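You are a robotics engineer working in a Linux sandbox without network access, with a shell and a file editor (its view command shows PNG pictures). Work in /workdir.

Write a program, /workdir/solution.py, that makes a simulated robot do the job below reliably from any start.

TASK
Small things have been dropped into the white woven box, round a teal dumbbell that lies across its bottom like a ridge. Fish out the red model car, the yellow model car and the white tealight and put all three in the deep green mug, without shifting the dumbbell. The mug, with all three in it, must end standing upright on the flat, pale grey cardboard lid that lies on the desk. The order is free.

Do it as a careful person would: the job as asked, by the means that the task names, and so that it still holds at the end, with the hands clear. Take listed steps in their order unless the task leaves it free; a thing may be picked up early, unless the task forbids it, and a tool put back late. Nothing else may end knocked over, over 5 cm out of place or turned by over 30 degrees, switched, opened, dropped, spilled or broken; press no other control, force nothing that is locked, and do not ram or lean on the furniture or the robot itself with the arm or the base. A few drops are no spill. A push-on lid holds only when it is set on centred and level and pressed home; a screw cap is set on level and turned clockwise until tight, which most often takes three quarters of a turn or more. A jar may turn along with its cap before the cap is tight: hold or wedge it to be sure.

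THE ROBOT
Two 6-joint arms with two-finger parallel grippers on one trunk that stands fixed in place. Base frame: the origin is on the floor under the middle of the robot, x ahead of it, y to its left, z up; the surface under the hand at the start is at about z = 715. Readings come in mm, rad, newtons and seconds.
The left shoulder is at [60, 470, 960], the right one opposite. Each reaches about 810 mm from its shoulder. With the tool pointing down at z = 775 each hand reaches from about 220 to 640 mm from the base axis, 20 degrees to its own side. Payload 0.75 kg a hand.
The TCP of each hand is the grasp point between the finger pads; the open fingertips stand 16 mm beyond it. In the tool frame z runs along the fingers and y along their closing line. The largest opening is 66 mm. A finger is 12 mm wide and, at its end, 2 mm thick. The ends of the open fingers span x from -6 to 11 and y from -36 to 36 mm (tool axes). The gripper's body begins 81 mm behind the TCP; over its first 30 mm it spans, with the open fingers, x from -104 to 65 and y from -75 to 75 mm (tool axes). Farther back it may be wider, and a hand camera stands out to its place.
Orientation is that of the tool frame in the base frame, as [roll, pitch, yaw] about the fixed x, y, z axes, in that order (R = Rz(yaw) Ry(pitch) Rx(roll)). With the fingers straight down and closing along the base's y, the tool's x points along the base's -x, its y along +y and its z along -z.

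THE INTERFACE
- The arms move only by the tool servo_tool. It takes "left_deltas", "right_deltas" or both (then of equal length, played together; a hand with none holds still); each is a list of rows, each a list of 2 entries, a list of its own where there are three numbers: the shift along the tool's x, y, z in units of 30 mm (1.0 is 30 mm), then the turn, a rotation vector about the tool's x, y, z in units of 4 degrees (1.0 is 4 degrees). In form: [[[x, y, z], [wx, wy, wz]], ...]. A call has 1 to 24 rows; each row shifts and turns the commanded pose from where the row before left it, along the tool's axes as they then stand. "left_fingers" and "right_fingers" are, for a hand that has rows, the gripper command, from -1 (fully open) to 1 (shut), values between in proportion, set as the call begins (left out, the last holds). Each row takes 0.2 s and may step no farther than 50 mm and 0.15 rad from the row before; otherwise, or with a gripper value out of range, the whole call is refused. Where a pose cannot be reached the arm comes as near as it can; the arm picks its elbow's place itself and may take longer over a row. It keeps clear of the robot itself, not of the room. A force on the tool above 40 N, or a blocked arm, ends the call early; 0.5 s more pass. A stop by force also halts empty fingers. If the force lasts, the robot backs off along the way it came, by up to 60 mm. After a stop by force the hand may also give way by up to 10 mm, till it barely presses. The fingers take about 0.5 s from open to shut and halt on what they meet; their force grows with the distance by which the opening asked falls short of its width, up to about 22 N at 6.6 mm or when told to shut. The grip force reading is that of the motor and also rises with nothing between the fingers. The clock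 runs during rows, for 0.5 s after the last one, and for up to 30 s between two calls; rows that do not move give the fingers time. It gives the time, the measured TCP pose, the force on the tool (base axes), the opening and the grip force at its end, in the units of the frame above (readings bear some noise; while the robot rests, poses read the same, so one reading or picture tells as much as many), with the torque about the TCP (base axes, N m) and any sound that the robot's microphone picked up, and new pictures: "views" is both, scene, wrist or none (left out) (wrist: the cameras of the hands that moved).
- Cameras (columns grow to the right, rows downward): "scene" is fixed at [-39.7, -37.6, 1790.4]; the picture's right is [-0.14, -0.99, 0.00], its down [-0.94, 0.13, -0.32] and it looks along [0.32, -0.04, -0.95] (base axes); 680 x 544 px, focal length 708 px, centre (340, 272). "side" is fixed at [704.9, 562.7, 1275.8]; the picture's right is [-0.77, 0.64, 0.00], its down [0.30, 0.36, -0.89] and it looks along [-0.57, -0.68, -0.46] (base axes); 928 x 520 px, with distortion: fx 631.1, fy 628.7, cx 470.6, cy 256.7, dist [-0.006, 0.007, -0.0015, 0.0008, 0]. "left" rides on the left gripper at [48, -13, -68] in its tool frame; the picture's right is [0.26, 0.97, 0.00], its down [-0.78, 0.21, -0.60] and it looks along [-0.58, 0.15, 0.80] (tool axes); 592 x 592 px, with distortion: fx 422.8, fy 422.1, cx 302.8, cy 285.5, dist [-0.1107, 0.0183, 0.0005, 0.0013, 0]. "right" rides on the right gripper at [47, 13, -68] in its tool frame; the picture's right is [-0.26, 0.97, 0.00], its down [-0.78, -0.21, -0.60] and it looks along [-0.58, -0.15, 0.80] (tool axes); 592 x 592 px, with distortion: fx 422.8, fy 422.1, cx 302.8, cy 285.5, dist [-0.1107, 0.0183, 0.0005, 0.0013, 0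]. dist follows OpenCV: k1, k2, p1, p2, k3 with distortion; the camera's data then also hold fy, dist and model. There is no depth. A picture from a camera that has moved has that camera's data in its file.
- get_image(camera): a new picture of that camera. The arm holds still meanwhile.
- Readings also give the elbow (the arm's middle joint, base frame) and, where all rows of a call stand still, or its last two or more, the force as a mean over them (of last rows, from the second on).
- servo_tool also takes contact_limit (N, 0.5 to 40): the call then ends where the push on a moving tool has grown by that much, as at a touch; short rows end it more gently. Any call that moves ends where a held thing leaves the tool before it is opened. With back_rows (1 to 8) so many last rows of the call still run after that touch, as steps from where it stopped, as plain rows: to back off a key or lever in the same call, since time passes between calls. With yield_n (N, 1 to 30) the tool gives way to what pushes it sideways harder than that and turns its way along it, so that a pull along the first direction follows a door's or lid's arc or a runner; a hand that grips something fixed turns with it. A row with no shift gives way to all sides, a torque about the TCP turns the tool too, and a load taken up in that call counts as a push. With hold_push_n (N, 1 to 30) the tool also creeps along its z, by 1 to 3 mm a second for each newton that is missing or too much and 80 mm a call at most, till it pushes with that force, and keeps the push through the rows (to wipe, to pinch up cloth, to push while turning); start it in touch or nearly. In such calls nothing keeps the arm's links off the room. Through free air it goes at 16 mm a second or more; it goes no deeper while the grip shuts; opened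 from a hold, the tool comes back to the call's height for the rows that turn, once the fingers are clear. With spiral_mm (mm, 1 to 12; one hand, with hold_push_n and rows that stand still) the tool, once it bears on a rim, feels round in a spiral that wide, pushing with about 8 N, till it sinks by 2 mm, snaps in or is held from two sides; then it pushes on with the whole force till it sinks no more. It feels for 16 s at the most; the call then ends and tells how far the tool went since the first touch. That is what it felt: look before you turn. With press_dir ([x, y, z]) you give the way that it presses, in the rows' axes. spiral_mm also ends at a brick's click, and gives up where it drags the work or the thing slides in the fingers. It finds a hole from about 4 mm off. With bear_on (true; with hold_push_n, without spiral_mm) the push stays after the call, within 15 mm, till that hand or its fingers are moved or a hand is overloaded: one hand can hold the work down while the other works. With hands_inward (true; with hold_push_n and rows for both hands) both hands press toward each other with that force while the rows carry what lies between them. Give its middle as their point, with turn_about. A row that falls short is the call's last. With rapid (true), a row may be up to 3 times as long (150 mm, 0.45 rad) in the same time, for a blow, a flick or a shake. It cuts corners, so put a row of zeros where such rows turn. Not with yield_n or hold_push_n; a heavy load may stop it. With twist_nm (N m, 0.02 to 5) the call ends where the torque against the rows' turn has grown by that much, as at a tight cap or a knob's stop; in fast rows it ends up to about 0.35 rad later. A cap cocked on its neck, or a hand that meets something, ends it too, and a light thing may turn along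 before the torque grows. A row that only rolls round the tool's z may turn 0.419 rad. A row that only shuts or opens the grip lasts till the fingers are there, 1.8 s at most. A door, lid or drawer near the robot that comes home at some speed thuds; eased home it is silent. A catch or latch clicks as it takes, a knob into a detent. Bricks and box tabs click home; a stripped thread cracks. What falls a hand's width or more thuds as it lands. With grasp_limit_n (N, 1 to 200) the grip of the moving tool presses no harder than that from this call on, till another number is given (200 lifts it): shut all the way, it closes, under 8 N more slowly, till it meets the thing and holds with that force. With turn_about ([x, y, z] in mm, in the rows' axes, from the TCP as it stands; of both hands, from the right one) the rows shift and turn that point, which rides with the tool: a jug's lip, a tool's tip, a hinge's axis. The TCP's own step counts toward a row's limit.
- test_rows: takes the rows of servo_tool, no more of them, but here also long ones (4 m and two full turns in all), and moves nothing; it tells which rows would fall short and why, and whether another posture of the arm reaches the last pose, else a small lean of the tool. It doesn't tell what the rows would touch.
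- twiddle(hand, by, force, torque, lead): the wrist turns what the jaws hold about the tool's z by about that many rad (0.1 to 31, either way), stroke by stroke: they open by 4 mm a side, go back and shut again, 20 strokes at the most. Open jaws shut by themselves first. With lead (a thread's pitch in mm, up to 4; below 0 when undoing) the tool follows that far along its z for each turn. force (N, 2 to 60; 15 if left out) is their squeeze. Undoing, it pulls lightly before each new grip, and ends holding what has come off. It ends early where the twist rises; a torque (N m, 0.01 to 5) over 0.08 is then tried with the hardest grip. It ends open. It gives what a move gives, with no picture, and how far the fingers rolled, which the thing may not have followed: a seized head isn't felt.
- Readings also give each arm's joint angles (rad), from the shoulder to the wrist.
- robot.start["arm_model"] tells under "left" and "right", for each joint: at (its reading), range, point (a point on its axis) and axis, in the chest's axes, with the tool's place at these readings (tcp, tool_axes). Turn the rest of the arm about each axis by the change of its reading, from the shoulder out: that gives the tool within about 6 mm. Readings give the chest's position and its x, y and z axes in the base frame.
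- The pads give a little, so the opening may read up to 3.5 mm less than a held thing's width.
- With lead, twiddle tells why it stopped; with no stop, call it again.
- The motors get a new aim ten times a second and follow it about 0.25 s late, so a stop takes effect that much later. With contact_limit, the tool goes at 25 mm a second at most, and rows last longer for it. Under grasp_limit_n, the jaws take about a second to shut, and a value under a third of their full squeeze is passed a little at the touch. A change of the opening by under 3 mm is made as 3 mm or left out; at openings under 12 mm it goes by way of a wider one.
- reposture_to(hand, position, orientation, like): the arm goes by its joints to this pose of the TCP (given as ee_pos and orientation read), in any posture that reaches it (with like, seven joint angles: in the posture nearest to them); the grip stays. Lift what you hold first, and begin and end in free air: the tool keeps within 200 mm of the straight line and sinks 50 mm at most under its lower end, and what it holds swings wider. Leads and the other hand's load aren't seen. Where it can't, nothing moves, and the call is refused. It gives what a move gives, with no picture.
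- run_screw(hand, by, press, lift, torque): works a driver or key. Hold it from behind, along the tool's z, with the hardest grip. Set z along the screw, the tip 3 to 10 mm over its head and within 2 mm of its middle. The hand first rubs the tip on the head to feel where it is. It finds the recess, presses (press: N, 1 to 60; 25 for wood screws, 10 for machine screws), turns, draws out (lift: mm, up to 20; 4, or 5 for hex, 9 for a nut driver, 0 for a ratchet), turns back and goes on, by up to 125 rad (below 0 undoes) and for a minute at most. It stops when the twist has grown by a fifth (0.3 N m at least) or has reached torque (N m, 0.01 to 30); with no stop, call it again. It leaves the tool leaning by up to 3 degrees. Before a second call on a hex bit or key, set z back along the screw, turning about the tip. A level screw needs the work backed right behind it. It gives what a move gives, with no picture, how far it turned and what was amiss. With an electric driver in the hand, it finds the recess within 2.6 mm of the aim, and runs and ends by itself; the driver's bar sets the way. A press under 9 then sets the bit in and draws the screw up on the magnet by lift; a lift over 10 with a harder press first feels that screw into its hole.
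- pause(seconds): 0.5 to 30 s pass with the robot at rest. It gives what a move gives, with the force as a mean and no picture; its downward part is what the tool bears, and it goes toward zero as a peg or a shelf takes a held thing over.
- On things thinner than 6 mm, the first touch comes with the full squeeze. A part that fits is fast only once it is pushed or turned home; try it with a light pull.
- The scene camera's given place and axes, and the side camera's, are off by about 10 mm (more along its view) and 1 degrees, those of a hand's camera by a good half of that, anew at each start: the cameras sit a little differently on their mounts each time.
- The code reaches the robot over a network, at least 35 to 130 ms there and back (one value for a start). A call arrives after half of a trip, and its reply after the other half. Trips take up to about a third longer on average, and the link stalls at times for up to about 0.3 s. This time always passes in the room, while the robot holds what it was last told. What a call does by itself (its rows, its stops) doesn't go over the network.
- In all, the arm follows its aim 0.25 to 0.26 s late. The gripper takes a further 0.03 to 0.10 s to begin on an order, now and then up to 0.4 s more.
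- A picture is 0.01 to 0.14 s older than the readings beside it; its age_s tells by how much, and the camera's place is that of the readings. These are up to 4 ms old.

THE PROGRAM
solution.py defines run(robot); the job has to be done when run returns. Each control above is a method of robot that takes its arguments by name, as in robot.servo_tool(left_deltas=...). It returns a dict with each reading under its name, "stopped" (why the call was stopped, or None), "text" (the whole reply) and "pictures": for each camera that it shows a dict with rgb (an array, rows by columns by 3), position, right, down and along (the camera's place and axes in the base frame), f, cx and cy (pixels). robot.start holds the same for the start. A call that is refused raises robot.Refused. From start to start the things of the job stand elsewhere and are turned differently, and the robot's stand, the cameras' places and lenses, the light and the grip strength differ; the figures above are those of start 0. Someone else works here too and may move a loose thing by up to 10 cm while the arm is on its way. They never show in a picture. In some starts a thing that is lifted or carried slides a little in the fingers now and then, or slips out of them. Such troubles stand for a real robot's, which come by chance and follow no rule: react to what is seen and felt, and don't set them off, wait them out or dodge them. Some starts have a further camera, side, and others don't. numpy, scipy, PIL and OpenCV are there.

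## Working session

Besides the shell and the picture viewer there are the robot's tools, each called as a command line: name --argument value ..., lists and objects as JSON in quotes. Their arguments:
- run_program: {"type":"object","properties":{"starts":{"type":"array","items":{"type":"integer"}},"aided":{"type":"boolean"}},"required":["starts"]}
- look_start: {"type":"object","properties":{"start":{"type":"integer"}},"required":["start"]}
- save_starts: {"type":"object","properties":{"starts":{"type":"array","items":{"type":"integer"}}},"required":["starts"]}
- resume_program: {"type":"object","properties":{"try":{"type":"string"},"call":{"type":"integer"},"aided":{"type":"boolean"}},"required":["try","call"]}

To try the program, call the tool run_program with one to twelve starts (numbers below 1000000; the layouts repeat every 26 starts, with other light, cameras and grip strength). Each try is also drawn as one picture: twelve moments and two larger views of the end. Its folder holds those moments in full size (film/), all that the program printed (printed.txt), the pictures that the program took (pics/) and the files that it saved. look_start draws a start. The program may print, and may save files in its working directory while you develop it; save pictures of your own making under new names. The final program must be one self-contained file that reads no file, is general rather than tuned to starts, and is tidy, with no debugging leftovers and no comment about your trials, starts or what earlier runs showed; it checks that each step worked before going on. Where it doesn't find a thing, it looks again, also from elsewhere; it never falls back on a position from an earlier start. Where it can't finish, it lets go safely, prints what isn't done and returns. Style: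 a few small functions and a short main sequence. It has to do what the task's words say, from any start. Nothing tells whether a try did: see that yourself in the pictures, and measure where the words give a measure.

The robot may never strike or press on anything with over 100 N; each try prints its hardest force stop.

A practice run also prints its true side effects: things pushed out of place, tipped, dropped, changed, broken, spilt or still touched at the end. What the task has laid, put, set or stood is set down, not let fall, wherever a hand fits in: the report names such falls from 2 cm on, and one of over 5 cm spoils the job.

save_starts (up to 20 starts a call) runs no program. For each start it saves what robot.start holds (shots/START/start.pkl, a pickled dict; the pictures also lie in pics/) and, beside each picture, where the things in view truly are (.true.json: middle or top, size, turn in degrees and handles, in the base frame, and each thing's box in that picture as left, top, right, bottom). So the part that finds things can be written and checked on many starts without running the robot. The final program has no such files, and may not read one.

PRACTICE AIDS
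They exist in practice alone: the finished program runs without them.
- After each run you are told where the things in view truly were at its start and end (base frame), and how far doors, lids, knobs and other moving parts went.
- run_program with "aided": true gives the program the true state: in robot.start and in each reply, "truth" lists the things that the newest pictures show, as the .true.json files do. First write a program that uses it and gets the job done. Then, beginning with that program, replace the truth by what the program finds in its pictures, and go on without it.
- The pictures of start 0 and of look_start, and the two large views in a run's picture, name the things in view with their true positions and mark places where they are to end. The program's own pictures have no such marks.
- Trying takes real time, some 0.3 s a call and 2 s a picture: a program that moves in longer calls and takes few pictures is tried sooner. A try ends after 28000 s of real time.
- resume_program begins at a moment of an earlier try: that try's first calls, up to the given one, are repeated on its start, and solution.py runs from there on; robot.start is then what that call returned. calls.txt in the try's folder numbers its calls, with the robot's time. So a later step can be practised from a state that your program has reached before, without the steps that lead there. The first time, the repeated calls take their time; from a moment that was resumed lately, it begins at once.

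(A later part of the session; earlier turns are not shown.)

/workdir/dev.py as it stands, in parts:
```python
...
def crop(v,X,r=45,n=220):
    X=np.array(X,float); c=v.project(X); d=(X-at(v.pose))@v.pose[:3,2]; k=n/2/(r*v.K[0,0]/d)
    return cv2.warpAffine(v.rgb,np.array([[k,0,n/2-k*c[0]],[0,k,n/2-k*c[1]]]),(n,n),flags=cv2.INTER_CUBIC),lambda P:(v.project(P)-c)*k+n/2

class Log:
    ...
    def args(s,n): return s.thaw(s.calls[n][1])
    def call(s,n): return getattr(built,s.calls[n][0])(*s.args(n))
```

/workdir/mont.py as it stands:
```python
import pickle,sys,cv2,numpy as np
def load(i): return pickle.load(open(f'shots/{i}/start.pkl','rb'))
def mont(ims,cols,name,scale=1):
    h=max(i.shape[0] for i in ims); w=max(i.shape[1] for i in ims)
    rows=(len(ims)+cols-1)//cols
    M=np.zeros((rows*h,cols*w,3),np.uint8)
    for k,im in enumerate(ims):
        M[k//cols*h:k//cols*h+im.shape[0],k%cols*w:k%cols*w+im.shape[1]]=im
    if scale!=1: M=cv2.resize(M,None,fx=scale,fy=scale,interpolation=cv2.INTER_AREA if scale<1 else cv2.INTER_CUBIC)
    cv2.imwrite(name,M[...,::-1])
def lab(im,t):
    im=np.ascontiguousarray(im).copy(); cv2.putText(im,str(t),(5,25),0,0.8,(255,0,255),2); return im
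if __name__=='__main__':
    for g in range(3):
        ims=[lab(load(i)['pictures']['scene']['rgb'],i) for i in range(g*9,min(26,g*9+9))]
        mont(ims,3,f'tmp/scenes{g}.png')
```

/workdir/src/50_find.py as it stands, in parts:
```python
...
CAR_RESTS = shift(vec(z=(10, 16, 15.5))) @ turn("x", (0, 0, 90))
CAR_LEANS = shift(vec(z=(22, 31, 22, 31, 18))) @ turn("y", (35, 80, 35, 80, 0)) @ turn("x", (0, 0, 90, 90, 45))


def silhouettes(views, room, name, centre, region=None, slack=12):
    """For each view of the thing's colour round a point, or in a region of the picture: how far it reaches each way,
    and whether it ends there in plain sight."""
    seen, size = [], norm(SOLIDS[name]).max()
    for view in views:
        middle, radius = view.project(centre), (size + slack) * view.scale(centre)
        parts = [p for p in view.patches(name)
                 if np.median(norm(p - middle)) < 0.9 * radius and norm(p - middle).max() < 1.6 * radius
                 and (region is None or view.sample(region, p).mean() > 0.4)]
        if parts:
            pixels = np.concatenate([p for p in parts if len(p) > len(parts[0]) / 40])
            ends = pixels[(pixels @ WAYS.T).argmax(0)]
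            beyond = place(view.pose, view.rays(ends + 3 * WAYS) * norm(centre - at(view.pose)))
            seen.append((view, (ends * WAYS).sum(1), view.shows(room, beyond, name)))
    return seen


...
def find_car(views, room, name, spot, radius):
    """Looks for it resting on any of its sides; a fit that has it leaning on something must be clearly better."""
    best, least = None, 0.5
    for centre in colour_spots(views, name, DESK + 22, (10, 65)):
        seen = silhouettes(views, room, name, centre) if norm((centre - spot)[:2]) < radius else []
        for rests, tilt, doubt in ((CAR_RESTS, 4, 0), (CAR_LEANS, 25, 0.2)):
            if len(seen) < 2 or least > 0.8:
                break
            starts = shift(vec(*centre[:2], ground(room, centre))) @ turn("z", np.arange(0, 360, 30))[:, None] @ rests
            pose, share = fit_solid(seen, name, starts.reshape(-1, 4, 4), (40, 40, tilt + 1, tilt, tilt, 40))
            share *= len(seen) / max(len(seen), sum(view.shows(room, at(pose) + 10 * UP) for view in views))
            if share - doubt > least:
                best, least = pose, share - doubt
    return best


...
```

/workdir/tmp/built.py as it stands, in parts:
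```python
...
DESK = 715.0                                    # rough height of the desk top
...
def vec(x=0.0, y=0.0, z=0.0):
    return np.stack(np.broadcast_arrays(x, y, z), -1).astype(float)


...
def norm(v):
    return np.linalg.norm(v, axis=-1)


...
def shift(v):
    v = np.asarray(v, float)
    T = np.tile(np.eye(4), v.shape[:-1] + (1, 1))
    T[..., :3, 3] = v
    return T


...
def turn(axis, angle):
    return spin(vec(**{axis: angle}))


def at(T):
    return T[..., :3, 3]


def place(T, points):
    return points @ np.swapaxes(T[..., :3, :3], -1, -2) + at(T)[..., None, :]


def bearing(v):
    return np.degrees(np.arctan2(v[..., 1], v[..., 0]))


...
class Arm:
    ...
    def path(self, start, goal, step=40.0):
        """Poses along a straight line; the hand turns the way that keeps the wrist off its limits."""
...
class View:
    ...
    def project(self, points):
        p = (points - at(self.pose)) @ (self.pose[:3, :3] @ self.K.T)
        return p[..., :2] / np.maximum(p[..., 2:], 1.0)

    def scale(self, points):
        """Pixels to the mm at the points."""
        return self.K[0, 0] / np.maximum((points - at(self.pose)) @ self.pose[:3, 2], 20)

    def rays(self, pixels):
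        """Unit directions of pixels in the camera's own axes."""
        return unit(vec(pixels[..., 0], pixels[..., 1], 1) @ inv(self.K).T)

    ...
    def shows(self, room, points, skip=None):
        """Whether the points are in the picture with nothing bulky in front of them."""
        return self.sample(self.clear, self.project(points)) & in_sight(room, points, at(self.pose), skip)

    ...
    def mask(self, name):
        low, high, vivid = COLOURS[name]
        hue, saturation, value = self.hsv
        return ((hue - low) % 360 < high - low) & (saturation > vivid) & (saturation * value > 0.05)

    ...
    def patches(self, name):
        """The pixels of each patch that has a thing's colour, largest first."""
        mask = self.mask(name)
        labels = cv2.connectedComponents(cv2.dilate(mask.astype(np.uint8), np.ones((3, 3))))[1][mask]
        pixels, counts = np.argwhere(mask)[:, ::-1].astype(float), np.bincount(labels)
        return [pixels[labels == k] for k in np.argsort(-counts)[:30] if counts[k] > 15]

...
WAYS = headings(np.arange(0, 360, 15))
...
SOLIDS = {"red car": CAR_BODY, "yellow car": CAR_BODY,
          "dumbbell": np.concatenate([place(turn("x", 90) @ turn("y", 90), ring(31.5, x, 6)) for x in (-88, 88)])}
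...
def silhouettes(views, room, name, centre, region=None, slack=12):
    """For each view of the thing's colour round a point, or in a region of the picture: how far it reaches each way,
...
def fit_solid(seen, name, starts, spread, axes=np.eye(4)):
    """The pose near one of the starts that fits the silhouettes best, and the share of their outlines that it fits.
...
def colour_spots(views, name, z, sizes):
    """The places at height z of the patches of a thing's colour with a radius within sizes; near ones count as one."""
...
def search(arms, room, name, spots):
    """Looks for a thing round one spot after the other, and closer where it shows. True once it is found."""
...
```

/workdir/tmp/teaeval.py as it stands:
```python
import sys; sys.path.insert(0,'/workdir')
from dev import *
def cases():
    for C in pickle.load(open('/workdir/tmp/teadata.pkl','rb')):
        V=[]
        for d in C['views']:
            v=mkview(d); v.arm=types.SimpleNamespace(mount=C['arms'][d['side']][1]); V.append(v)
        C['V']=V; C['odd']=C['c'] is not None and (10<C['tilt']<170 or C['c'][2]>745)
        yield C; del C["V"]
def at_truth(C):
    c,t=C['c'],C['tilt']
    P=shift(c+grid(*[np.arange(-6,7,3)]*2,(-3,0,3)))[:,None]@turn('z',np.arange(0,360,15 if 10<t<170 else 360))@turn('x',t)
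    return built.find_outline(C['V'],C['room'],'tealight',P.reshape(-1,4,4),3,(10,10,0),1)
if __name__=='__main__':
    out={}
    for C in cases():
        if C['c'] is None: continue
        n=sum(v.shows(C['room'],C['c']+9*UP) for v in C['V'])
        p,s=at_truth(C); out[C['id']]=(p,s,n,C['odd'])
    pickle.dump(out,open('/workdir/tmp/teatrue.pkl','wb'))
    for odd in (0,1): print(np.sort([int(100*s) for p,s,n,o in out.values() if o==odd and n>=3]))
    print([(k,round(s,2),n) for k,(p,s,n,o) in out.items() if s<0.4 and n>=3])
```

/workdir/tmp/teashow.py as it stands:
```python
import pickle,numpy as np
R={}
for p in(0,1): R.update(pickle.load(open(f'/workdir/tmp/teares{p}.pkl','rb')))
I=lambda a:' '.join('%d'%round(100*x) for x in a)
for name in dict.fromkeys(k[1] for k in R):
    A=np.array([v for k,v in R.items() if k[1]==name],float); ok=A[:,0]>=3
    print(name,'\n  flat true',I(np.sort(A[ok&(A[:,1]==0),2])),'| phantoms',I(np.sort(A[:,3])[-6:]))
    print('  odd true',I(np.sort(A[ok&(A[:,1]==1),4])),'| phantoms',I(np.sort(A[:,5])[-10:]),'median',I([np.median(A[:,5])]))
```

```bash
cd /workdir && cat tmp/teavar.py && cat tmp/tv.sh && cat dev.py && cat tmp/dr.sh
```

```text
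from teaeval import *
from functools import lru_cache
cv2.setNumThreads(1)
OPT=dict(pen=1.0,zero=0,bal=0,blank=0.7,keeps=(60,20,6,3,1,1),nms=0,b0=0.4)
f4=np.float32
def outline_fit(view, name, poses, blur):
    middle, along, side, face = OUTLINES[name]
    rounded, scale = (side * face).sum(1) > 0.5, view.scale(at(poses))
    c=view.__dict__.setdefault('cache',{}); sig=round(max(0.5, blur * np.median(scale)),1)
    if sig not in c: F=cv2.GaussianBlur(view.edges.astype(f4), (0, 0), sig); c[sig]=F,norm(F)
    field,mag=c[sig]
    M=np.moveaxis(view.K @ (inv(view.pose) @ poses)[:, :3], 1, 0).astype(f4).reshape(-1,4)
    def px(points):
        p=(M @ np.c_[points,np.ones(len(points))].T.astype(f4)).reshape(3,len(poses),-1); return p[:2]/np.maximum(p[2],1)
    def sample(image,p): return cv2.remap(image,p[0],p[1],cv2.INTER_NEAREST,borderMode=cv2.BORDER_REPLICATE)
    pixels=px(middle); du,dv=px(middle+along)-pixels
    eye = np.einsum("nji,nj->ni", poses[:, :3, :3], at(view.pose) - at(poses))
    first, second = (eye @ normal.T > (middle * normal).sum(1) for normal in (side, face))
    shown = np.where(rounded, first ^ second, first | second) & (sample(view.clear.view(np.uint8), pixels)>0)
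    s=sample(field,pixels); L2=du*du+dv*dv+f4(1e-9); ec,es=(dv*dv-du*du)/L2,-2*du*dv/L2
    fit=s[...,0]*ec+s[...,1]*es
    facing = eye @ (face.T * ~rounded) > 0.5 * norm(eye)[:, None]
    col=sample(view.coloured.view(np.uint8),px(middle*(0.85,0.85,1)))>0
    fit=fit-f4(OPT['blank'])*sample(mag,px(middle*(0.55,0.55,1)))*facing
    fit=np.where(col,(0 if OPT['zero'] else fit)-f4(OPT['pen']),fit)
    w=shown*np.sqrt(L2)/scale[:,None].astype(f4)
    W=w.sum(1); T=(w*fit).sum(1)
    if OPT['bal']:
        r=w*(fit-(T/(W+1e-6))[:,None]); T=T-OPT['bal']*np.hypot((r*ec).sum(1),(r*es).sum(1))
    return W,T
def outline_score(views, room, name, poses, blur):
    total, count = np.zeros(len(poses)), np.zeros(len(poses))
    centres,back=np.unique((at(poses)/3).round(),axis=0,return_inverse=True)
    for view in views:
        k=np.flatnonzero(view.shows(room,centres*3+9*UP)[back.ravel()])
        if len(k):
            W,T = outline_fit(view, name, poses[k], blur); total[k]+=T; count[k]+=W
    return total / (count + 8 * len(views))
def find_outline(views, room, name, poses, step, turns=(0, 0, 0), z_share=0.5, first=None):
    moves = np.unique(grid(*[(-1, 0, 1)] * 6) * (step, step, step * z_share, *turns), axis=0)
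    for i,keep in enumerate(OPT['keeps']):
        score = first if i==0 and first is not None else in_parts(partial(outline_score, views, room, name, blur=0.4 * step), poses, 4000)
        order=np.argsort(-score)
        if OPT['nms'] and i<2: order=order[np.sort(np.unique(at(poses[order])//OPT['nms'],axis=0,return_index=True)[1])]
        best = poses[order[:keep], None]
        step, moves = step * 0.55, moves * 0.55
        poses = (shift(moves[:, :3]) @ best @ spin(moves[:, 3:])).reshape(-1, 4, 4)
    return best[0, 0], score.max()
def cands(C):
    views,room=C['V'],C['room']
    rests, floor = partial(tealight_rests, views, room), spread_round(C['spot'], 170, 3)
    floor = floor + vec(z=ground(room, floor))
    beside = floor[gap(room, floor + 15 * UP, BULKY + CARS) < 22]
    raised = (beside[:, None] + vec(z=np.arange(10, 76, 4))).reshape(-1, 3)
    raised = raised[abs(gap(room, raised, ("dumbbell",) + CARS) + 2) < 4]
    return rests(floor),np.concatenate([rests(floor, [90], range(0, 180, 20)), rests(beside, (25, 45, 65), range(0, 360, 30)),rests(raised), rests(raised, [25], range(0, 360, 60))])
def evaluate(variants,part):
    T=pickle.load(open('/workdir/tmp/teatrue.pkl','rb')); out={}
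    ids=[k for k,(p,s,n,o) in T.items() if n>=3 and (o or s<0.5)]+[k for k,(p,s,n,o) in T.items() if n<3]; ids=ids[part::2]
    base=dict(OPT)
    for C in cases():
        if C['id'] not in ids: continue
        flat,odd=cands(C); p=T[C['id']][0]
        for name,o in variants.items():
            OPT.update(base); OPT.update(o); r=[]
            for P,a in((flat,(3,)),(odd,(3,(15,15,0),1))):
                s0=in_parts(partial(outline_score,C['V'],C['room'],'tealight',blur=OPT['b0']*3),P,4000)
                q,s=find_outline(C['V'],C['room'],'tealight',P,*a,first=s0); hit=norm(at(q)-at(p))<10
                far=norm(at(P)-at(p))>25
                r+=[s if hit else -s, find_outline(C['V'],C['room'],'tealight',P[far],*a,first=s0[far])[1] if hit else s]
            out[C['id'],name]=(T[C['id']][2],T[C['id']][3],*r)
    return out
if __name__=='__main__':
    V=eval(sys.argv[2]); pickle.dump(evaluate(V,int(sys.argv[1])),open(f'/workdir/tmp/teares{sys.argv[1]}.pkl','wb'))
#!/bin/bash
cd /workdir/tmp; export OMP_NUM_THREADS=1 OPENBLAS_NUM_THREADS=1
python teavar.py 0 "$1" & sleep 4; python teavar.py 1 "$1"; wait; python teashow.py
import pickle,glob,types,sys,time,json
src=''.join(open(f).read() for f in sorted(glob.glob('/workdir/src/[0-9]*.py')))
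open('/workdir/tmp/built.py','w').write(src); sys.path.insert(0,'/workdir/tmp')
from built import *
import built
from mont import mont,lab
np.set_printoptions(precision=1,suppress=True,linewidth=220)
S8=(0,2,4,8,11,15,17,20)
def mkview(d):
    v=View.__new__(View); v.__dict__.update(d); v.rgb=cv2.imdecode(d["rgb"],1); v.arm=None; return v
def load8(s,run='008'):
    L=pickle.load(open(f'/workdir/runs/{run}_start{s}/log.pkl','rb'))
    rb=types.SimpleNamespace(start=L['start']); arms={h:Arm(rb,h) for h in('left','right')}
    V=[mkview(d) for d in L['views']]
    return arms,V,L['start']
def true(s,name):
    from truth import things
    return [t for t in things(s%26) if t['name']==name]
def cal8(s):
    arms,V,st=load8(s); C,P=pickle.load(open('/workdir/tmp/cal8.pkl','rb'))[s]
    for h,a in arms.items(): a.offsets,a.mount=C[h]
    for v in V:
        if v.tag!='scene': v.arm=a=arms[v.side]; v.pose=a.forward(v.joints+a.offsets)@a.mount
    return arms,V,P
def crop(v,X,r=45,n=220):
    X=np.array(X,float); c=v.project(X); d=(X-at(v.pose))@v.pose[:3,2]; k=n/2/(r*v.K[0,0]/d)
    return cv2.warpAffine(v.rgb,np.array([[k,0,n/2-k*c[0]],[0,k,n/2-k*c[1]]]),(n,n),flags=cv2.INTER_CUBIC),lambda P:(v.project(P)-c)*k+n/2

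class Log:
    def __init__(s, run, start):
        L=pickle.load(open(f'/workdir/runs/{run:03d}_start{start}/log.pkl','rb')); s.L=L
        st=L['start']; rb=types.SimpleNamespace(start=st); s.arms={h:Arm(rb,h) for h in('left','right')}
        for h,(o,m) in L['arms'].items(): s.arms[h].offsets,s.arms[h].mount=o,m
        s.V=[]
        for d in L['views']:
            v=mkview(d); v.arm=s.arms[d['side']] if 'side' in d else None; s.V.append(v)
        s.calls=L['calls']
    def thaw(s,v):
        if isinstance(v,tuple) and v and v[0]=='view': return s.V[v[1]]
        if isinstance(v,tuple) and v and v[0]=='arm':
            a=s.arms[v[1]]; a.reply={v[1]+'_ee_pos':at(v[2]),v[1]+'_orientation':Rotation.from_matrix(v[2][:3,:3]).as_euler('xyz'),v[1]+'_gripper_width':27.}; return a
        if isinstance(v,dict): return {k:s.thaw(x) for k,x in v.items()}
        if isinstance(v,list): return [s.thaw(x) for x in v]
        return v
    def args(s,n): return s.thaw(s.calls[n][1])
    def call(s,n): return getattr(built,s.calls[n][0])(*s.args(n))
#!/bin/bash
for f in /workdir/runs/$1_start*/trace.txt; do echo == $f; grep "FOUND\|PICK\|RAKE\|LOST\|GAVE\|STOP\|Trace\|Error" $f | sed -e 's/  */ /g' -e 's/\. / /g' -e 's/\.\]/]/g' -e 's/\[ /[/g' -e 's/tealight/T/' -e 's/red car/R/' -e 's/yellow car/Y/' -e 's/\.[0-9] / /g' -e 's/\.[0-9]\]/]/g' -e 's/ t0 sx0//' -e 's/FOUND/F/' -e 's/ left w.*//' | python -c "
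import sys,re,numpy as np
for l in sys.stdin:
    l=l.strip()
    if ' F T' in l: l=re.sub(r'<.*> TRUE ','',l)
    elif ' F ' in l and 'None' not in l:
        p=np.array(re.search(r'<\[(.*?)\]',l)[1].split(),float); ts=l.split('TRUE')[-1].split(';')
        try: l=l.split('TRUE')[0]+min(ts,key=lambda t:np.linalg.norm(np.array(re.search(r'\[(.*?)\]',t)[1].split(),float)-p))
        except: pass
    print(l,end=' | ')
print()"; done
```

```bash
cd /workdir && cat > tmp/cuh.py <<'EOF'
import sys; sys.path.insert(0,'/workdir')
from dev import *
L=Log(46,20044)
for n,c in enumerate(L.calls):
    if c[0] in('find_car',): 
        a=L.args(n); print(n,c[0],a[2],a[3],a[4],len(a[0]), None if c[2] is None else at(c[2]) if hasattr(c[2],'shape') else c[2])
EOF
python tmp/cuh.py | tail -30; tail -30 runs/046_start20044/trace.txt | cut -c1-220
```

```text
  866  > pick L  yellow car <[306.8 240.6 742.6] y-86 l7,-26> 55.04
  877     grip 55 -> 55.1 at [308.6 238.  912.6] lag [ 2.3  0.  14. ]
  878     reach <[306.8 240.6 910. ] y-86 l7,-26> True err [0.5 0.4 1.2] lag [ 1.3 -1.2 12.7] n 1 w 55.1
  880     reach <[306.8 240.6 797.6] y-86 l7,-26> True err [-1.8  0.6  0.4] lag [ 2.3 -0.9  0.3] n 1 w 55.1
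  880    fit_solid (<[308.5 244.  732.3] y90 t2 sx2> 0.86)
  880    recheck#115 v116  yellow car -> <[308.5 244.  732.3] y90 t2 sx2> 0s TRUE [309. 244. 738.] y-90 t0 ; [282.  69. 738.] y-87 t0
  881     reach <[306.8 239.9 769.6] y-86 l7,-26> True err [-0.2 -1.3 -0.5] lag [ 5.6 -3.4  2.2] n 1 w 55.1
  883     reach <[306.8 239.9 748.6] y-86 l7,-26> True err [ 1.1  0.1 -1.1] lag [10.2 -9.7 16.4] n 2 w 55.1
  886     grip 0 -> 27.4 at [307.9 239.1 740. ] lag [ 4.8 -3.6  4.8]
  887   ** MOVED model car [309. 244. 738.] [307. 244. 769.] yaw -88.0 tilt 0
  887     reach <[306.8 239.9 772.6] y-86 l7,-26> True err [ 0.9  0.6 -1.5] lag [ 4.4 -4.8 16.8] n 1 w 27.4
  889     reach <[307.7 240.5 910. ] y-87 l7,-26> True err [-2.5  0.8  1. ] lag [ 4.8 -3.6 18.3] n 1 w 27.0
  889  < pick -> <[1.1 0.  9. ] y-180 l-24,4> 0s TRUE [303. 245. 907.] y-86 t2 ; [282.  69. 738.] y-87 t0
  889  PICKED yellow car cost 3 tries 1 left w 27.0
  890    reach <[311.7 160.9 911. ] y-86 l6,-26> True err [ 0.9  2.3 -0.6] lag [ 2.6 -4.5  7.5] n 1 w 27.0
  892    grip 60 -> 59.9 at [312.8 162.3 910.4] lag [ 2.4 -3.6  7.5]
  894    grip 66 -> 66.1 at [312.9 161.8 910.4] lag [ 2.3 -3.1  7.5]
  894  > search (L R)  yellow car ([311.7 160.9 735. ] [331.1  69.4 735. ] [330.2 229.4 735. ])
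  907    fit_solid (<[299.6 185.4 733.3] y39 t89 sx2> 0.36)
  907    fit_solid (<[312.7 190.6 752.8] y99 t64 sx64> 0.52)
  907    find_car#116 (v117 v118 v119 v120)  yellow car [311.7 160.9 735. ] 170 -> None 0s TRUE [314. 175. 738.] y-84 t0 ; [282.  69. 738.] y-87 t0
  920    find_car#117 (v121 v122 v123 v124)  yellow car [331.1  69.4 735. ] 170 -> None 0s TRUE [314. 175. 738.] y-84 t0 ; [282.  69. 738.] y-87 t0
  934    fit_solid (<[304.5 181.  732.6] y58 t89 sx0> 0.40)
  934    fit_solid (<[308.9 194.6 709. ] y-113 t104 sx73> 0.62)
  934    find_car#118 (v125 v126 v127 v128)  yellow car [330.2 229.4 735. ] 170 -> None 0s TRUE [314. 175. 738.] y-84 t0 ; [282.  69. 738.] y-87 t0
  934  < search -> None 3s TRUE [314. 175. 738.] y-84 t0 ; [282.  69. 738.] y-87 t0
  934  FOUND yellow car None TRUE [314. 175. 738.] y-84 t0 ; [282.  69. 738.] y-87 t0
  936    grip 66 -> 66.1 at [401.9 177.4 911.9] lag [ 2.3 -2.4  7.9]
  937    grip 66 -> 66.1 at [ 301.7 -467.2 1005.9] lag [-1.1 -1.1  0.4]
  944  peak MB 309Traceback (most recent call last):
  File "/workdir/tmp/cuh.py", line 6, in <module>
    a=L.args(n); print(n,c[0],a[2],a[3],a[4],len(a[0]), None if c[2] is None else at(c[2]) if hasattr(c[2],'shape') else c[2])
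                                                                ~^^^
IndexError: tuple index out of range
```

```bash
cd /workdir && cat > tmp/cuh.py <<'EOF'
import sys; sys.path.insert(0,'/workdir')
from dev import *
L=Log(46,20044)
ims=[]
for n in (116,117,118):
    views,room,name,spot,rad=L.args(n)
    for v in views:
        im,f=crop(v,(314,175,732),70,260)
        m=v.mask(name); 
        im=im.copy()
        px=np.argwhere(m)[:,::-1]
        ims.append(im)
cv2.imwrite('tmp/o.png',np.vstack([np.hstack(ims[i:i+4]) for i in (0,4,8)])[...,::-1])
print(room['box'],room['dumbbell'])
EOF
python tmp/cuh.py
```

```text
[[  1.   -0.    0.  330.7]
 [  0.    1.    0.  149.4]
 [  0.    0.    1.  715. ]
 [  0.    0.    0.    1. ]] [[  1.   -0.    0.  330.6]
 [  0.    1.    0.  151.3]
 [ -0.   -0.    1.  756.4]
 [  0.    0.    0.    1. ]]
```

View /workdir/tmp/o.png

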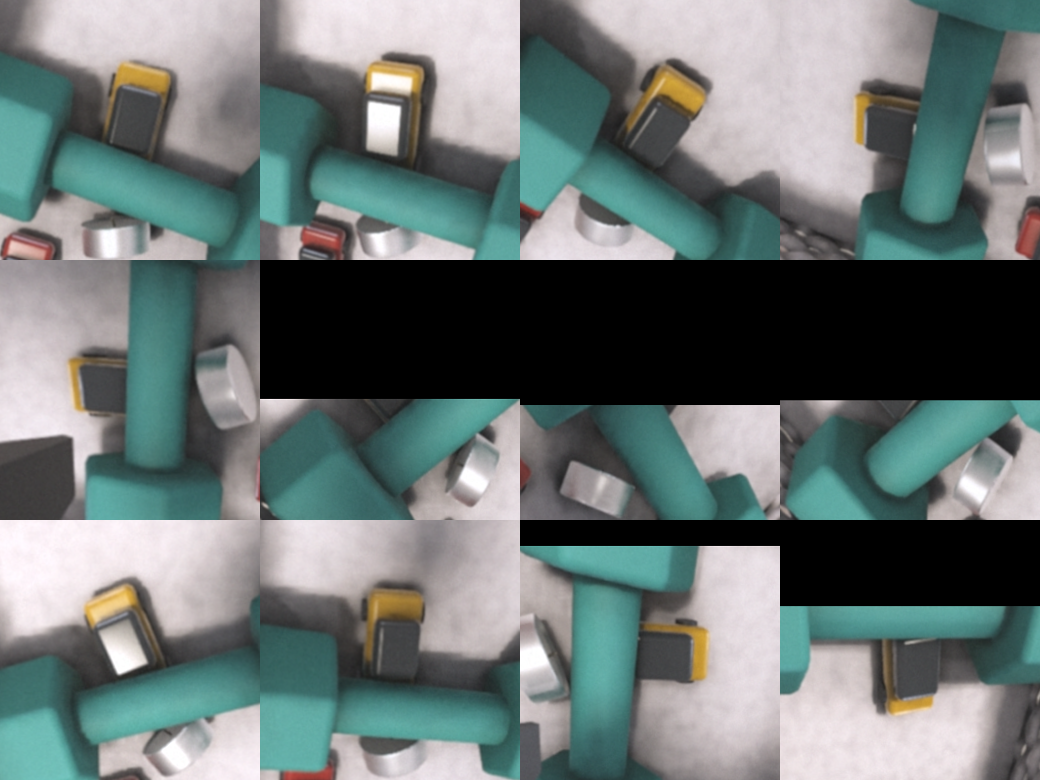

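```bash
cd /workdir && cat > tmp/cuh.py <<'EOF'
import sys; sys.path.insert(0,'/workdir')
from dev import *
L=Log(46,20044)
ims=[]
T=shift((314,175,732))@turn('z',-84)
for n in (116,118):
    views,room,name,spot,rad=L.args(n)
    print(colour_spots(views,name,DESK+22,(10,65)))
    for c in colour_spots(views,name,DESK+22,(10,65))[:1]:
      seen=silhouettes(views,room,name,c)
      for v,reach,free in seen:
        im,f=crop(v,(314,175,732),50,300)
        im=im.copy()
        c0=v.project(np.array((314,175,732.))); k=300/2/(50*v.scale(np.array((314,175,732.))))
        for p in np.argwhere(v.mask(name))[:,::-1]:
            q=((p-c0)*k+150).astype(int); cv2.circle(im,tuple(map(int,q)),1,(255,0,255),-1)
        px=np.concatenate(v.patches(name)); px=px[norm(px-c0)<60*v.scale(np.array((314,175,732.)))]
        ends=px[(px@WAYS.T).argmax(0)]
        for e,w,fr in zip(ends,WAYS,free):
            a=((e-c0)*k+150); cv2.line(im,tuple(a.astype(int).tolist()),tuple((a+20*w).astype(int).tolist()),(0,255,0) if fr else (0,0,255),1)
        for q in f(place(T,SOLIDS[name])): cv2.circle(im,tuple(q.astype(int).tolist()),3,(255,255,255),-1)
        ims.append(im)
      print(fit_solid(seen,name,[T],(40,40,5,4,4,40)))
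while len(ims)%4: ims.append(0*ims[0])
cv2.imwrite('tmp/o.png',np.vstack([np.hstack(ims[i:i+4]) for i in range(0,len(ims),4)])[...,::-1])
EOF
python tmp/cuh.py
```

```text
[array([311.3, 189.5, 737. ])]
(array([[  0.1,   1. ,   0. , 314.2],
       [ -1. ,   0.1,  -0. , 176.6],
       [ -0. ,  -0. ,   1. , 731.5],
       [  0. ,   0. ,   0. ,   1. ]]), np.float64(0.51))
[array([312. , 200.4, 737. ]), array([ 629.6, -136.3,  737. ]), array([326.8, 538. , 737. ]), array([414.5, 604.7, 737. ])]
(array([[  0.2,   1. ,   0. , 315. ],
       [ -1. ,   0.2,  -0. , 176.4],
       [ -0. ,  -0. ,   1. , 731.7],
       [  0. ,   0. ,   0. ,   1. ]]), np.float64(0.5494505494505495))
```

View /workdir/tmp/o.png

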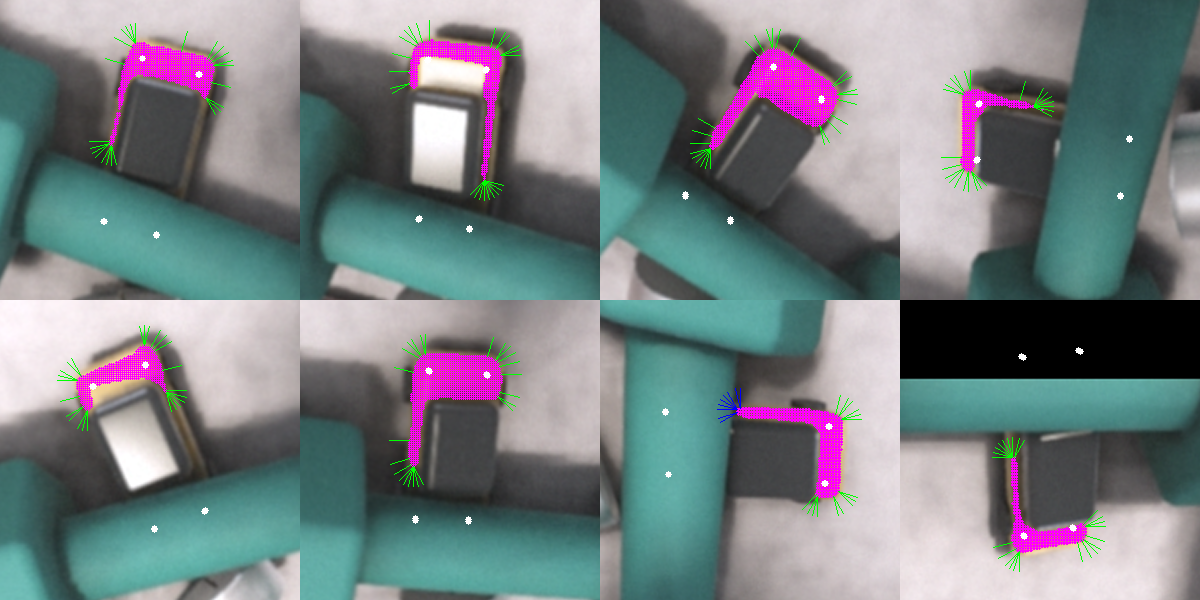

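```bash
cd /workdir && python - <<'EOF'
import re
p='src/50_find.py'; s=open(p).read()
s=s.replace('''def silhouettes(views, room, name, centre, region=None, slack=12):
    """For each view of the thing's colour round a point, or in a region of the picture: how far it reaches each way,
    and whether it ends there in plain sight."""''','''def silhouettes(views, room, name, centre, region=None, slack=12, shade=0):
    """For each view of the thing's colour round a point, or in a region of the picture: how far it reaches each way,
    and whether it ends there in plain sight, farther than shade from anything that may hide it."""''')
s=s.replace('''            beyond = place(view.pose, view.rays(ends + 3 * WAYS) * norm(centre - at(view.pose)))
            seen.append((view, (ends * WAYS).sum(1), view.shows(room, beyond, name)))''','''            beyond = ends + np.multiply.outer(3 + np.unique((0, shade)) * view.scale(centre), WAYS)
            beyond = place(view.pose, view.rays(beyond) * norm(centre - at(view.pose)))
            seen.append((view, (ends * WAYS).sum(1), view.shows(room, beyond, name).all(0)))''')
s=s.replace('''    """Looks for it resting on any of its sides; a fit that has it leaning on something must be clearly better."""
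    best, least = None, 0.5
    for centre in colour_spots(views, name, DESK + 22, (10, 65)):
        seen = silhouettes(views, room, name, centre) if norm((centre - spot)[:2]) < radius else []
        for rests, tilt, doubt in ((CAR_RESTS, 4, 0), (CAR_LEANS, 25, 0.2)):
            if len(seen) < 2 or least > 0.8:''','''    """Looks for it resting on any of its sides; a fit that has it leaning on something, or partly under something,
    must be clearly better."""
    best, least = None, 0.5
    for centre in colour_spots(views, name, DESK + 22, (10, 65)):
        for rests, tilt, shade, doubt in ((CAR_RESTS, 4, 0, 0), (CAR_LEANS, 25, 0, 0.2), (CAR_RESTS, 4, 25, 0.15)):
            seen = silhouettes(views, room, name, centre, shade=shade) if norm((centre - spot)[:2]) < radius else []
            if len(seen) < 2 or least > 0.8:''')
open(p,'w').write(s)
EOF
cat > tmp/cuh.py <<'EOF'
import sys; sys.path.insert(0,'/workdir')
from dev import *
L=Log(46,20044)
fs=built.fit_solid
def spy(*a,**k):
    r=fs(*a,**k); print('   ',at(r[0]),round(float(bearing(r[0][:3,0]))),r[0][2,:3],round(r[1],2), sum(f.sum() for _,_,f in a[0])); return r
built.fit_solid=spy
for n in (116,117,118):
    r=L.call(n); print(n,None if r is None else at(r))
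EOF
python tmp/cuh.py
```

```text
    [299.6 185.4 733.3] 39 [-0.  1.  0.] 0.36 96
    [312.7 190.6 752.8] 99 [-0.9 -0.   0.4] 0.52 96
    [313.5 176.4 731.9] 95 [-0.  0.  1.] 0.75 64
116 [313.5 176.4 731.9]
117 None
    [304.5 181.  732.6] 58 [0. 1. 0.] 0.4 87
    [308.9 194.6 709. ] -113 [-1.   0.2 -0.2] 0.62 87
    [304.5 180.8 732.6] 58 [0. 1. 0.] 0.48 69
118 None
```

```bash
cd /workdir && python - <<'EOF'
p='src/50_find.py'; s=open(p).read()
s=s.replace('''CAR_LEANS = shift(''','''CAR_TUCKED = shift(vec(x=18)) @ CAR_RESTS
CAR_LEANS = shift(''')
s=s.replace("(CAR_RESTS, 4, 25, 0.15)):","(CAR_TUCKED, 4, 25, 0.15)):")
open(p,'w').write(s)
EOF
python tmp/cuh.py
cat > tmp/carall.py <<'EOF'
import sys,re; sys.path.insert(0,'/workdir')
from dev import *
import os
cv2.setNumThreads(1)
part=int(sys.argv[1])
for d in sorted(glob.glob('/workdir/runs/0[34]*_start*/log.pkl'))[part::2]:
    run,start=map(int,re.search(r'runs/(\d+)_start(\d+)',d).groups())
    tr=open(d.replace('log.pkl','trace.txt')).read()
    try: L=Log(run,start)
    except Exception as e: print(d,e); continue
    for m in re.finditer(r'find_car#(\d+) .*?-> (None|<\[(.*?)\].*?>) \S+ TRUE(.*)',tr):
        n=int(m[1]); old=None if m[2]=='None' else np.array(m[3].split(),float)
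        try: r=L.call(n)
        except Exception as e: print(run,start,n,'ERR',e); continue
        new=None if r is None else at(r)
        if (old is None)!=(new is None) or (old is not None and norm(old-new)>3):
            print(run,start,n,L.args(n)[2],old,'->',new,None if r is None else round(float(bearing(r[:3,0]))),m[4],flush=True)
EOF
ls runs/*/log.pkl | wc -l; ls runs/0[34]*/log.pkl | wc -l; export OMP_NUM_THREADS=1 OPENBLAS_NUM_THREADS=1; (timeout 550 python tmp/carall.py 0 > tmp/ca0.txt 2>&1 & sleep 3; timeout 550 python tmp/carall.py 1 > tmp/ca1.txt 2>&1; wait); cat tmp/ca0.txt tmp/ca1.txt | cut -c1-200
```

```text
    [299.6 185.4 733.3] 39 [-0.  1.  0.] 0.36 96
    [312.7 190.6 752.8] 99 [-0.9 -0.   0.4] 0.52 96
    [313.5 176.4 731.9] -85 [ 0. -0.  1.] 0.75 64
116 [313.5 176.4 731.9]
117 None
    [304.5 181.  732.6] 58 [0. 1. 0.] 0.4 87
    [308.9 194.6 709. ] -113 [-1.   0.2 -0.2] 0.62 87
    [314.9 176.3 731.8] -82 [-0. -0.  1.] 0.67 69
118 [314.9 176.3 731.8]
85
18
46 20044 116 yellow car None -> [313.5 176.4 731.9] -85  [314. 175. 738.] y-84 t0 ; [282.  69. 738.] y-87 t0
46 20044 118 yellow car None -> [314.9 176.3 731.8] -82  [314. 175. 738.] y-84 t0 ; [282.  69. 738.] y-87 t0
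```

```bash
cd /workdir && sed -i "s#runs/0\[34\]\*_start#runs/0[2]*_start#" tmp/carall.py && export OMP_NUM_THREADS=1 OPENBLAS_NUM_THREADS=1; (timeout 550 python tmp/carall.py 0 > tmp/ca0.txt 2>&1 & sleep 3; timeout 550 python tmp/carall.py 1 > tmp/ca1.txt 2>&1; wait); cat tmp/ca0.txt tmp/ca1.txt | cut -c1-200 | head -30; ls runs/02*/log.pkl | wc -l
```

```text
11
```

```bash
cd /workdir && cat src/60_plan.py && cat tmp/teaeval.py tmp/teashow.py
```

```text
# ---------------------------------------------------------------- planning

AWKWARD = 20.0                                  # plans that cost more than this come too near to something
RANDOM = np.random.default_rng(1)
FINGER = finger((0, 6, 13, 22, 33, 46, 62, 80))
BODY = np.concatenate([grid((-26, 29), np.linspace(-76, 76, 11), (-80,)), grid((-8, 10), (-76, 76), (-80,)),
                       grid((-26, 29), (-76, 76), (-95, -110)), grid((-106, -88, -70, -52), (-26, 0, 26), (-91,)),
                       grid((-106,), (-26, 26), (-110, -130)), ring(36, -135, 8), ring(36, -170, 8)])
CAR_HULL = np.concatenate([grid((-30, 30), (-13, 13), (-5, 5)), grid((-18, 18), (-11, 11), (-15, 15)),
                           grid((-24, 24), (-15.5, 15.5), (-6, 6))])
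HULLS = {"tealight": np.concatenate([ring(19, -8.5, 12), ring(19, 8.5, 12)]), **dict.fromkeys(CARS, CAR_HULL)}


def optimise(cost, low, high, count=2500):
    """Random search that closes in on the cheapest of the parameter rows. Returns it with its cost."""
    low, high = np.array(low, float), np.array(high, float)
    x = RANDOM.uniform(low, high, (count, len(low)))
    for k in range(7):
        costs = in_parts(cost, x, 600)
        best = x[np.argsort(costs)[:24 >> k // 2]]
        x = np.clip(RANDOM.normal(RANDOM.choice(best, 500), (high - low) * 0.12 * 0.6 ** k), low, high)
        x[:len(best)] = best
    return best[0], costs.min()


def crowding(distance, comfort):
    """A cost of 1 at the comfortable distance that grows steeply below it, to 30 at a touch."""
    t = 3.4 * (1 - distance / comfort)
    return np.exp(np.minimum(t, 3.4)) * (1 + np.maximum(t - 3.4, 0))


def hand_points(arm, poses, opening):
    """Points on the fingers, and points on the gripper's body and its cameras."""
    one = FINGER + vec(y=np.asarray(opening)[..., None] / 2)
    fingers = np.concatenate([one * (1, -1, 1), one], -2)
    camera = grid((46, 68), (-12, 12), (-65, -80)) + (0, arm.mount[1, 3], 0)
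    return place(poses, fingers), place(poses, np.concatenate([BODY, camera]))


def descent_cost(arm, room, name, poses, opening):
    """How near a hand that comes straight down to the thing gets to all else, and to the arm's limits."""
    fingers, body = hand_points(arm, poses, opening)
    within, others = in_box(room, at(room[name])), [other for other in LOOSE if other != name]
    swept = np.concatenate([fingers, fingers[:, ::3] + 20 * UP], 1)
    near = [np.minimum(gap(room, points, ["dumbbell", "mug"]), wall_gap(room, points, within)).min(1)
            for points in (swept, body)]
    return (crowding(near[0], 8) + crowding(near[1], 11) + crowding(gap(room, swept, others).min(1), 4)
            + strain(arm, poses, lifted(poses)) + abs(arm.joints(poses)[:, 5]) / 200)


def strain(arm, *poses):
    """The cost of poses near or beyond the arm's limits."""
    return crowding(np.min([arm.spare(pose) for pose in poses], 0) + 1, 4)


def detour(arm, poses):
    """How far the joints have to turn to get to the poses."""
    return norm(arm.joints(poses) - arm.joints(arm.pose))


def aimed(arm, target, turned, distance):
    """The pose with this turn from which the camera sees the target over the fingertips."""
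    sight = (turned @ arm.mount @ shift(vec(0, -0.3, 0.95) * np.asarray(distance)[..., None]))
    return lifted(shift(target - at(sight)) @ turned)


def plan_look(arm, room, target, radius, earlier=()):
    """A steep view of what lies round the target, from another side than the earlier views."""
    def poses(x):
        return aimed(arm, target, downward(*x[:, :3].T), x[:, 3])

    def cost(x):
        P = poses(x)
        eyes = at(P @ arm.mount)
        way = unit(eyes - target)
        hidden = ~in_sight(room, target + ring(radius, 0, 5), eyes[:, None])
        alike = sum(np.exp(-(norm(way - unit(at(view.pose) - target)) / 0.3) ** 2) for view in earlier)
        return (strain(arm, P) + 4 * hidden.mean(1) + 4 * alike + ((90 - slope(way)) / 30) ** 2 + detour(arm, P) / 150
                + ((norm(eyes - target) - 220 - radius) / 120) ** 2 + 2 * (norm(x[:, 1:3]) / 32) ** 8)

    return poses(optimise(cost, (-180, -32, -32, 200), (180, 32, 32, 480), 800)[0][None])[0]


def lookout(arm, pose, target):
    """The pose a little over this one from which the camera has the target well in its picture."""
    poses = shift(vec(z=np.arange(55, 29, -5))) @ pose
    seen = at(inv(poses @ arm.mount) @ shift(target))
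    return poses[np.argmax(np.minimum(seen[:, 1] / seen[:, 2], -0.42))]


def plan_grasp(arm, room, name, tried):
    """The pose and opening with which the fingers come straight down round the thing, clear of all else and unlike
    the poses tried before. Sought are the hand's turn and lean, the thing's place between the tips, and the opening."""
    thing, leeway = room[name], 1.0 if name == "tealight" else 4.0

    def poses(x):
        return shift(at(thing)) @ downward(*x[:, :3].T) @ shift(x[:, 3:6] - FINGERTIP)

    def cost(x):
        P = poses(x)
        fingers, _ = hand_points(arm, P, x[:, 6])
        closing, across = P[:, :3, 1] @ thing[:3, :3], P[:, :3, 0] @ thing[:3, :3]
        if name == "tealight":
            askew, pitch = np.minimum(slope(closing), 90 - slope(closing)), (90 - slope(P[:, :3, 2])) / 18
        else:                                   # a car is taken aslant, so that it can go into the mug end first
            askew, pitch = angle(abs(closing[:, 1:]).max(1)), (angle(abs(across[:, 0])) - 21) / 10
        tips = (fingers[..., 2] - ground(room, fingers)).min(1)
        between = place(P, FINGERTIP + grid((-6, 6), np.linspace(-0.5, 0.5, 13), (0,)) * vec(1, x[:, 6:]))
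        again = sum(np.exp(-(norm(at(P @ arm.mount) - at(T @ arm.mount)) / 35) ** 2) for T in tried)
        return (descent_cost(arm, room, name, P, x[:, 6]) + crowding(gap(room, fingers, [name]).min(1), 4)
                + crowding(gap(room, between, ["mug"]).min(1), 6) + 2.5 * again
                + crowding(tips + 1.5, 1.5) + 0.9 * (5.5 - x[:, 5]) + norm(x[:, 3:5] / (leeway, 5)) ** 2
                + (askew / 9) ** 2 + pitch ** 2 + (norm(x[:, 1:3]) / 40) ** 8)

    x, least = optimise(cost, (-180, -42, -42, -2 * leeway, -7, 1, 30), (180, 42, 42, 2 * leeway, 7, 5.5, 62), 5000)
    return poses(x[None])[0], x[6], least


def way_out(room, name):
    """The way from a thing to the place near it that has most room."""
    centre = at(room[name])
    spots = spread_round(centre, 70, 5) + centre[2] * UP
    spots = spots[in_box(room, spots) == in_box(room, centre)]
    free = np.minimum(gap(room, spots, [other for other in SHAPES if other != name]), 70)
    return spots[np.argmax(free - 0.15 * abs(spots[:, 0] - room["box"][0, 3]))] - centre


def plan_rake(arm, room, name):
    """The pose in which the shut fingertips rest on the thing, and the way along which they draw it.
    They press a little behind its middle, or else it would tip over."""
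    way = way_out(room, name)
    spot = vec(*(at(room[name]) - 3 * way / max(norm(way), 1))[:2], place(room[name], HULLS[name])[:, 2].max())

    def poses(x):
        turned = downward(*x[:, :3].T)
        tips = place(turned, grid((-2.8, 8.2), (-2, 2), (16.5,)))
        bearing_share = np.exp(-2 * tips[..., 2:])
        return shift(spot + vec(*x[:, 3:].T) - (tips * bearing_share).sum(1) / bearing_share.sum(1)) @ turned

    def cost(x):
        first, middle, last = (descent_cost(arm, room, name, shift(part * way) @ poses(x), 0) for part in (0, 0.5, 1))
        return first + (middle + last) / 2 + (norm(x[:, 1:3]) / 32) ** 4 + (norm(x[:, 3:]) / 2.5) ** 2

    x, least = optimise(cost, (-180, -45, -45, -6, -6), (180, 45, 45, 6, 6))
    return poses(x[None])[0], way, least


def misfit(cars, room, inside):
    """How badly cars that go in end first fit the topmost thing in the mug. They come to lie lowest with their
    upper ends on the side where that thing is highest, and along it if it is a car."""
    def upward(T):
        return T[..., :3, 0] * np.sign(T[..., 2:3, 0])

    name = max(inside, key=lambda other: room[other][2, 3])
    high = (at(room[name]) + 31 * upward(room[name]) * (name in CARS) - at(room["mug"]))[:2]
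    agreement = headings(bearing(upward(cars))) @ headings(bearing(high))
    if name in CARS:
        steep = room[name][2, 0] ** 2
        return 6 * (1 - steep) * (1 - agreement ** 2) + 7 * steep * (1 - agreement)
    return norm(high) / 5 * (1 - agreement)


def plan_release(arm, room, name, held, opening):
    """The pose in which the thing, held at `held` in the tool's axes, fits down into the mug and may be let go.
    Sought are the hand's turn and lean, and the thing's place from the middle of the rim."""
    rim, inside = at(room["mug"]), [other for other in LOOSE if other in room and in_mug(room, at(room[other]))]

    def poses(x):
        turned = downward(*x[:, :3].T)
        return shift(rim + x[:, 3:] - at(turned @ held)) @ turned

    def cost(x):
        P = poses(x)
        thing, (fingers, body) = P @ held, hand_points(arm, P, opening)
        hull = place(thing, HULLS[name]) - rim
        width, low = (norm(hull[..., :2]) - 0.35 * np.maximum(hull[..., 2], 0)).max(1), hull[..., 2].min(1)
        if name in CARS:
            posture = np.maximum(65 - slope(thing[:, :3, 0]), 0) / 12
        else:
            posture = (90 - slope(thing[:, :3, 2])) / 22
        return (crowding(34 - width, 6) + (norm(x[:, 3:5]) / 8) ** 2 + np.minimum(posture, 3) ** 2
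                + crowding(gap(room, fingers, ["mug"]).min(1), 6) + crowding(gap(room, body, ["mug"]).min(1), 14)
                + crowding(wall_gap(room, np.concatenate([fingers, body], 1), False).min(1), 18)
                + crowding(gap(room, np.concatenate([fingers, hull + rim], 1), inside).min(1) + 3, 6)
                + (np.maximum(low + 25, 0) / 12) ** 2 + (np.maximum(-25 - low, 0) / 3) ** 2
                + strain(arm, P, lifted(P)) + (norm(x[:, 1:3]) / 46) ** 8 + detour(arm, P) / 200)

    def choosy(x):
        return cost(x) + (misfit(poses(x) @ held, room, inside) if inside and name in CARS else 0)

    x = optimise(choosy, (-180, -52, -52, -10, -10, -12), (180, 52, 52, 10, 10, 45), 5000)[0][None]
    return poses(x)[0], cost(x)[0]


def plan_pinch(arm, room, goal, tried):
    """The pose that takes the mug's wall from above, away from its handle, its contents and the places tried before.
    Sought are the place round the rim, the way the hand faces, its lean along the wall, and its offset outward."""
    def poses(x):
        wall = shift(vec(36.5 + x[:, 3], 0, 2 - 12 * np.cos(np.radians(x[:, 2]))))
        hand = downward(np.where(x[:, 1] > 0, 90, -90)) @ turn("y", x[:, 2]) @ shift(vec(-FINGERTIP[0]))
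        return room["mug"] @ turn("z", x[:, 0]) @ wall @ hand

    def cost(x):
        P = poses(x)
        there = shift(goal - at(room["mug"])) @ P
        fingers, body = hand_points(arm, P, 28)
        again = sum(np.exp(-(norm(at(P) - at(room["mug"] @ T)) / 25) ** 2) for T in tried)
        return (crowding(gap(room, fingers, ["mug"]).min(1), 6) + crowding(gap(room, fingers, LOOSE).min(1) + 3, 7)
                + crowding(wall_gap(room, np.concatenate([fingers, body], 1), False).min(1), 20)
                + ((abs(x[:, 0]) - 110) / 50) ** 4 + (x[:, 2] / 15) ** 2 + 8 * again
                + strain(arm, P, lifted(P), there, lifted(there)) + abs(arm.joints(P)[:, 5]) / 200)

    return poses(optimise(cost, (-180, -1, -25, 0), (180, 1, 25, 5), 1000)[0][None])[0]
import sys; sys.path.insert(0,'/workdir')
from dev import *
def cases():
    for C in pickle.load(open('/workdir/tmp/teadata.pkl','rb')):
        V=[]
        for d in C['views']:
            v=mkview(d); v.arm=types.SimpleNamespace(mount=C['arms'][d['side']][1]); V.append(v)
        C['V']=V; C['odd']=C['c'] is not None and (10<C['tilt']<170 or C['c'][2]>745)
        yield C; del C["V"]
def at_truth(C):
    c,t=C['c'],C['tilt']
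    P=shift(c+grid(*[np.arange(-6,7,3)]*2,(-3,0,3)))[:,None]@turn('z',np.arange(0,360,15 if 10<t<170 else 360))@turn('x',t)
    return built.find_outline(C['V'],C['room'],'tealight',P.reshape(-1,4,4),3,(10,10,0),1)
if __name__=='__main__':
    out={}
    for C in cases():
        if C['c'] is None: continue
        n=sum(v.shows(C['room'],C['c']+9*UP) for v in C['V'])
        p,s=at_truth(C); out[C['id']]=(p,s,n,C['odd'])
    pickle.dump(out,open('/workdir/tmp/teatrue.pkl','wb'))
    for odd in (0,1): print(np.sort([int(100*s) for p,s,n,o in out.values() if o==odd and n>=3]))
    print([(k,round(s,2),n) for k,(p,s,n,o) in out.items() if s<0.4 and n>=3])
import pickle,numpy as np
R={}
for p in(0,1): R.update(pickle.load(open(f'/workdir/tmp/teares{p}.pkl','rb')))
I=lambda a:' '.join('%d'%round(100*x) for x in a)
for name in dict.fromkeys(k[1] for k in R):
    A=np.array([v for k,v in R.items() if k[1]==name],float); ok=A[:,0]>=3
    print(name,'\n  flat true',I(np.sort(A[ok&(A[:,1]==0),2])),'| phantoms',I(np.sort(A[:,3])[-6:]))
    print('  odd true',I(np.sort(A[ok&(A[:,1]==1),4])),'| phantoms',I(np.sort(A[:,5])[-10:]),'median',I([np.median(A[:,5])]))
```

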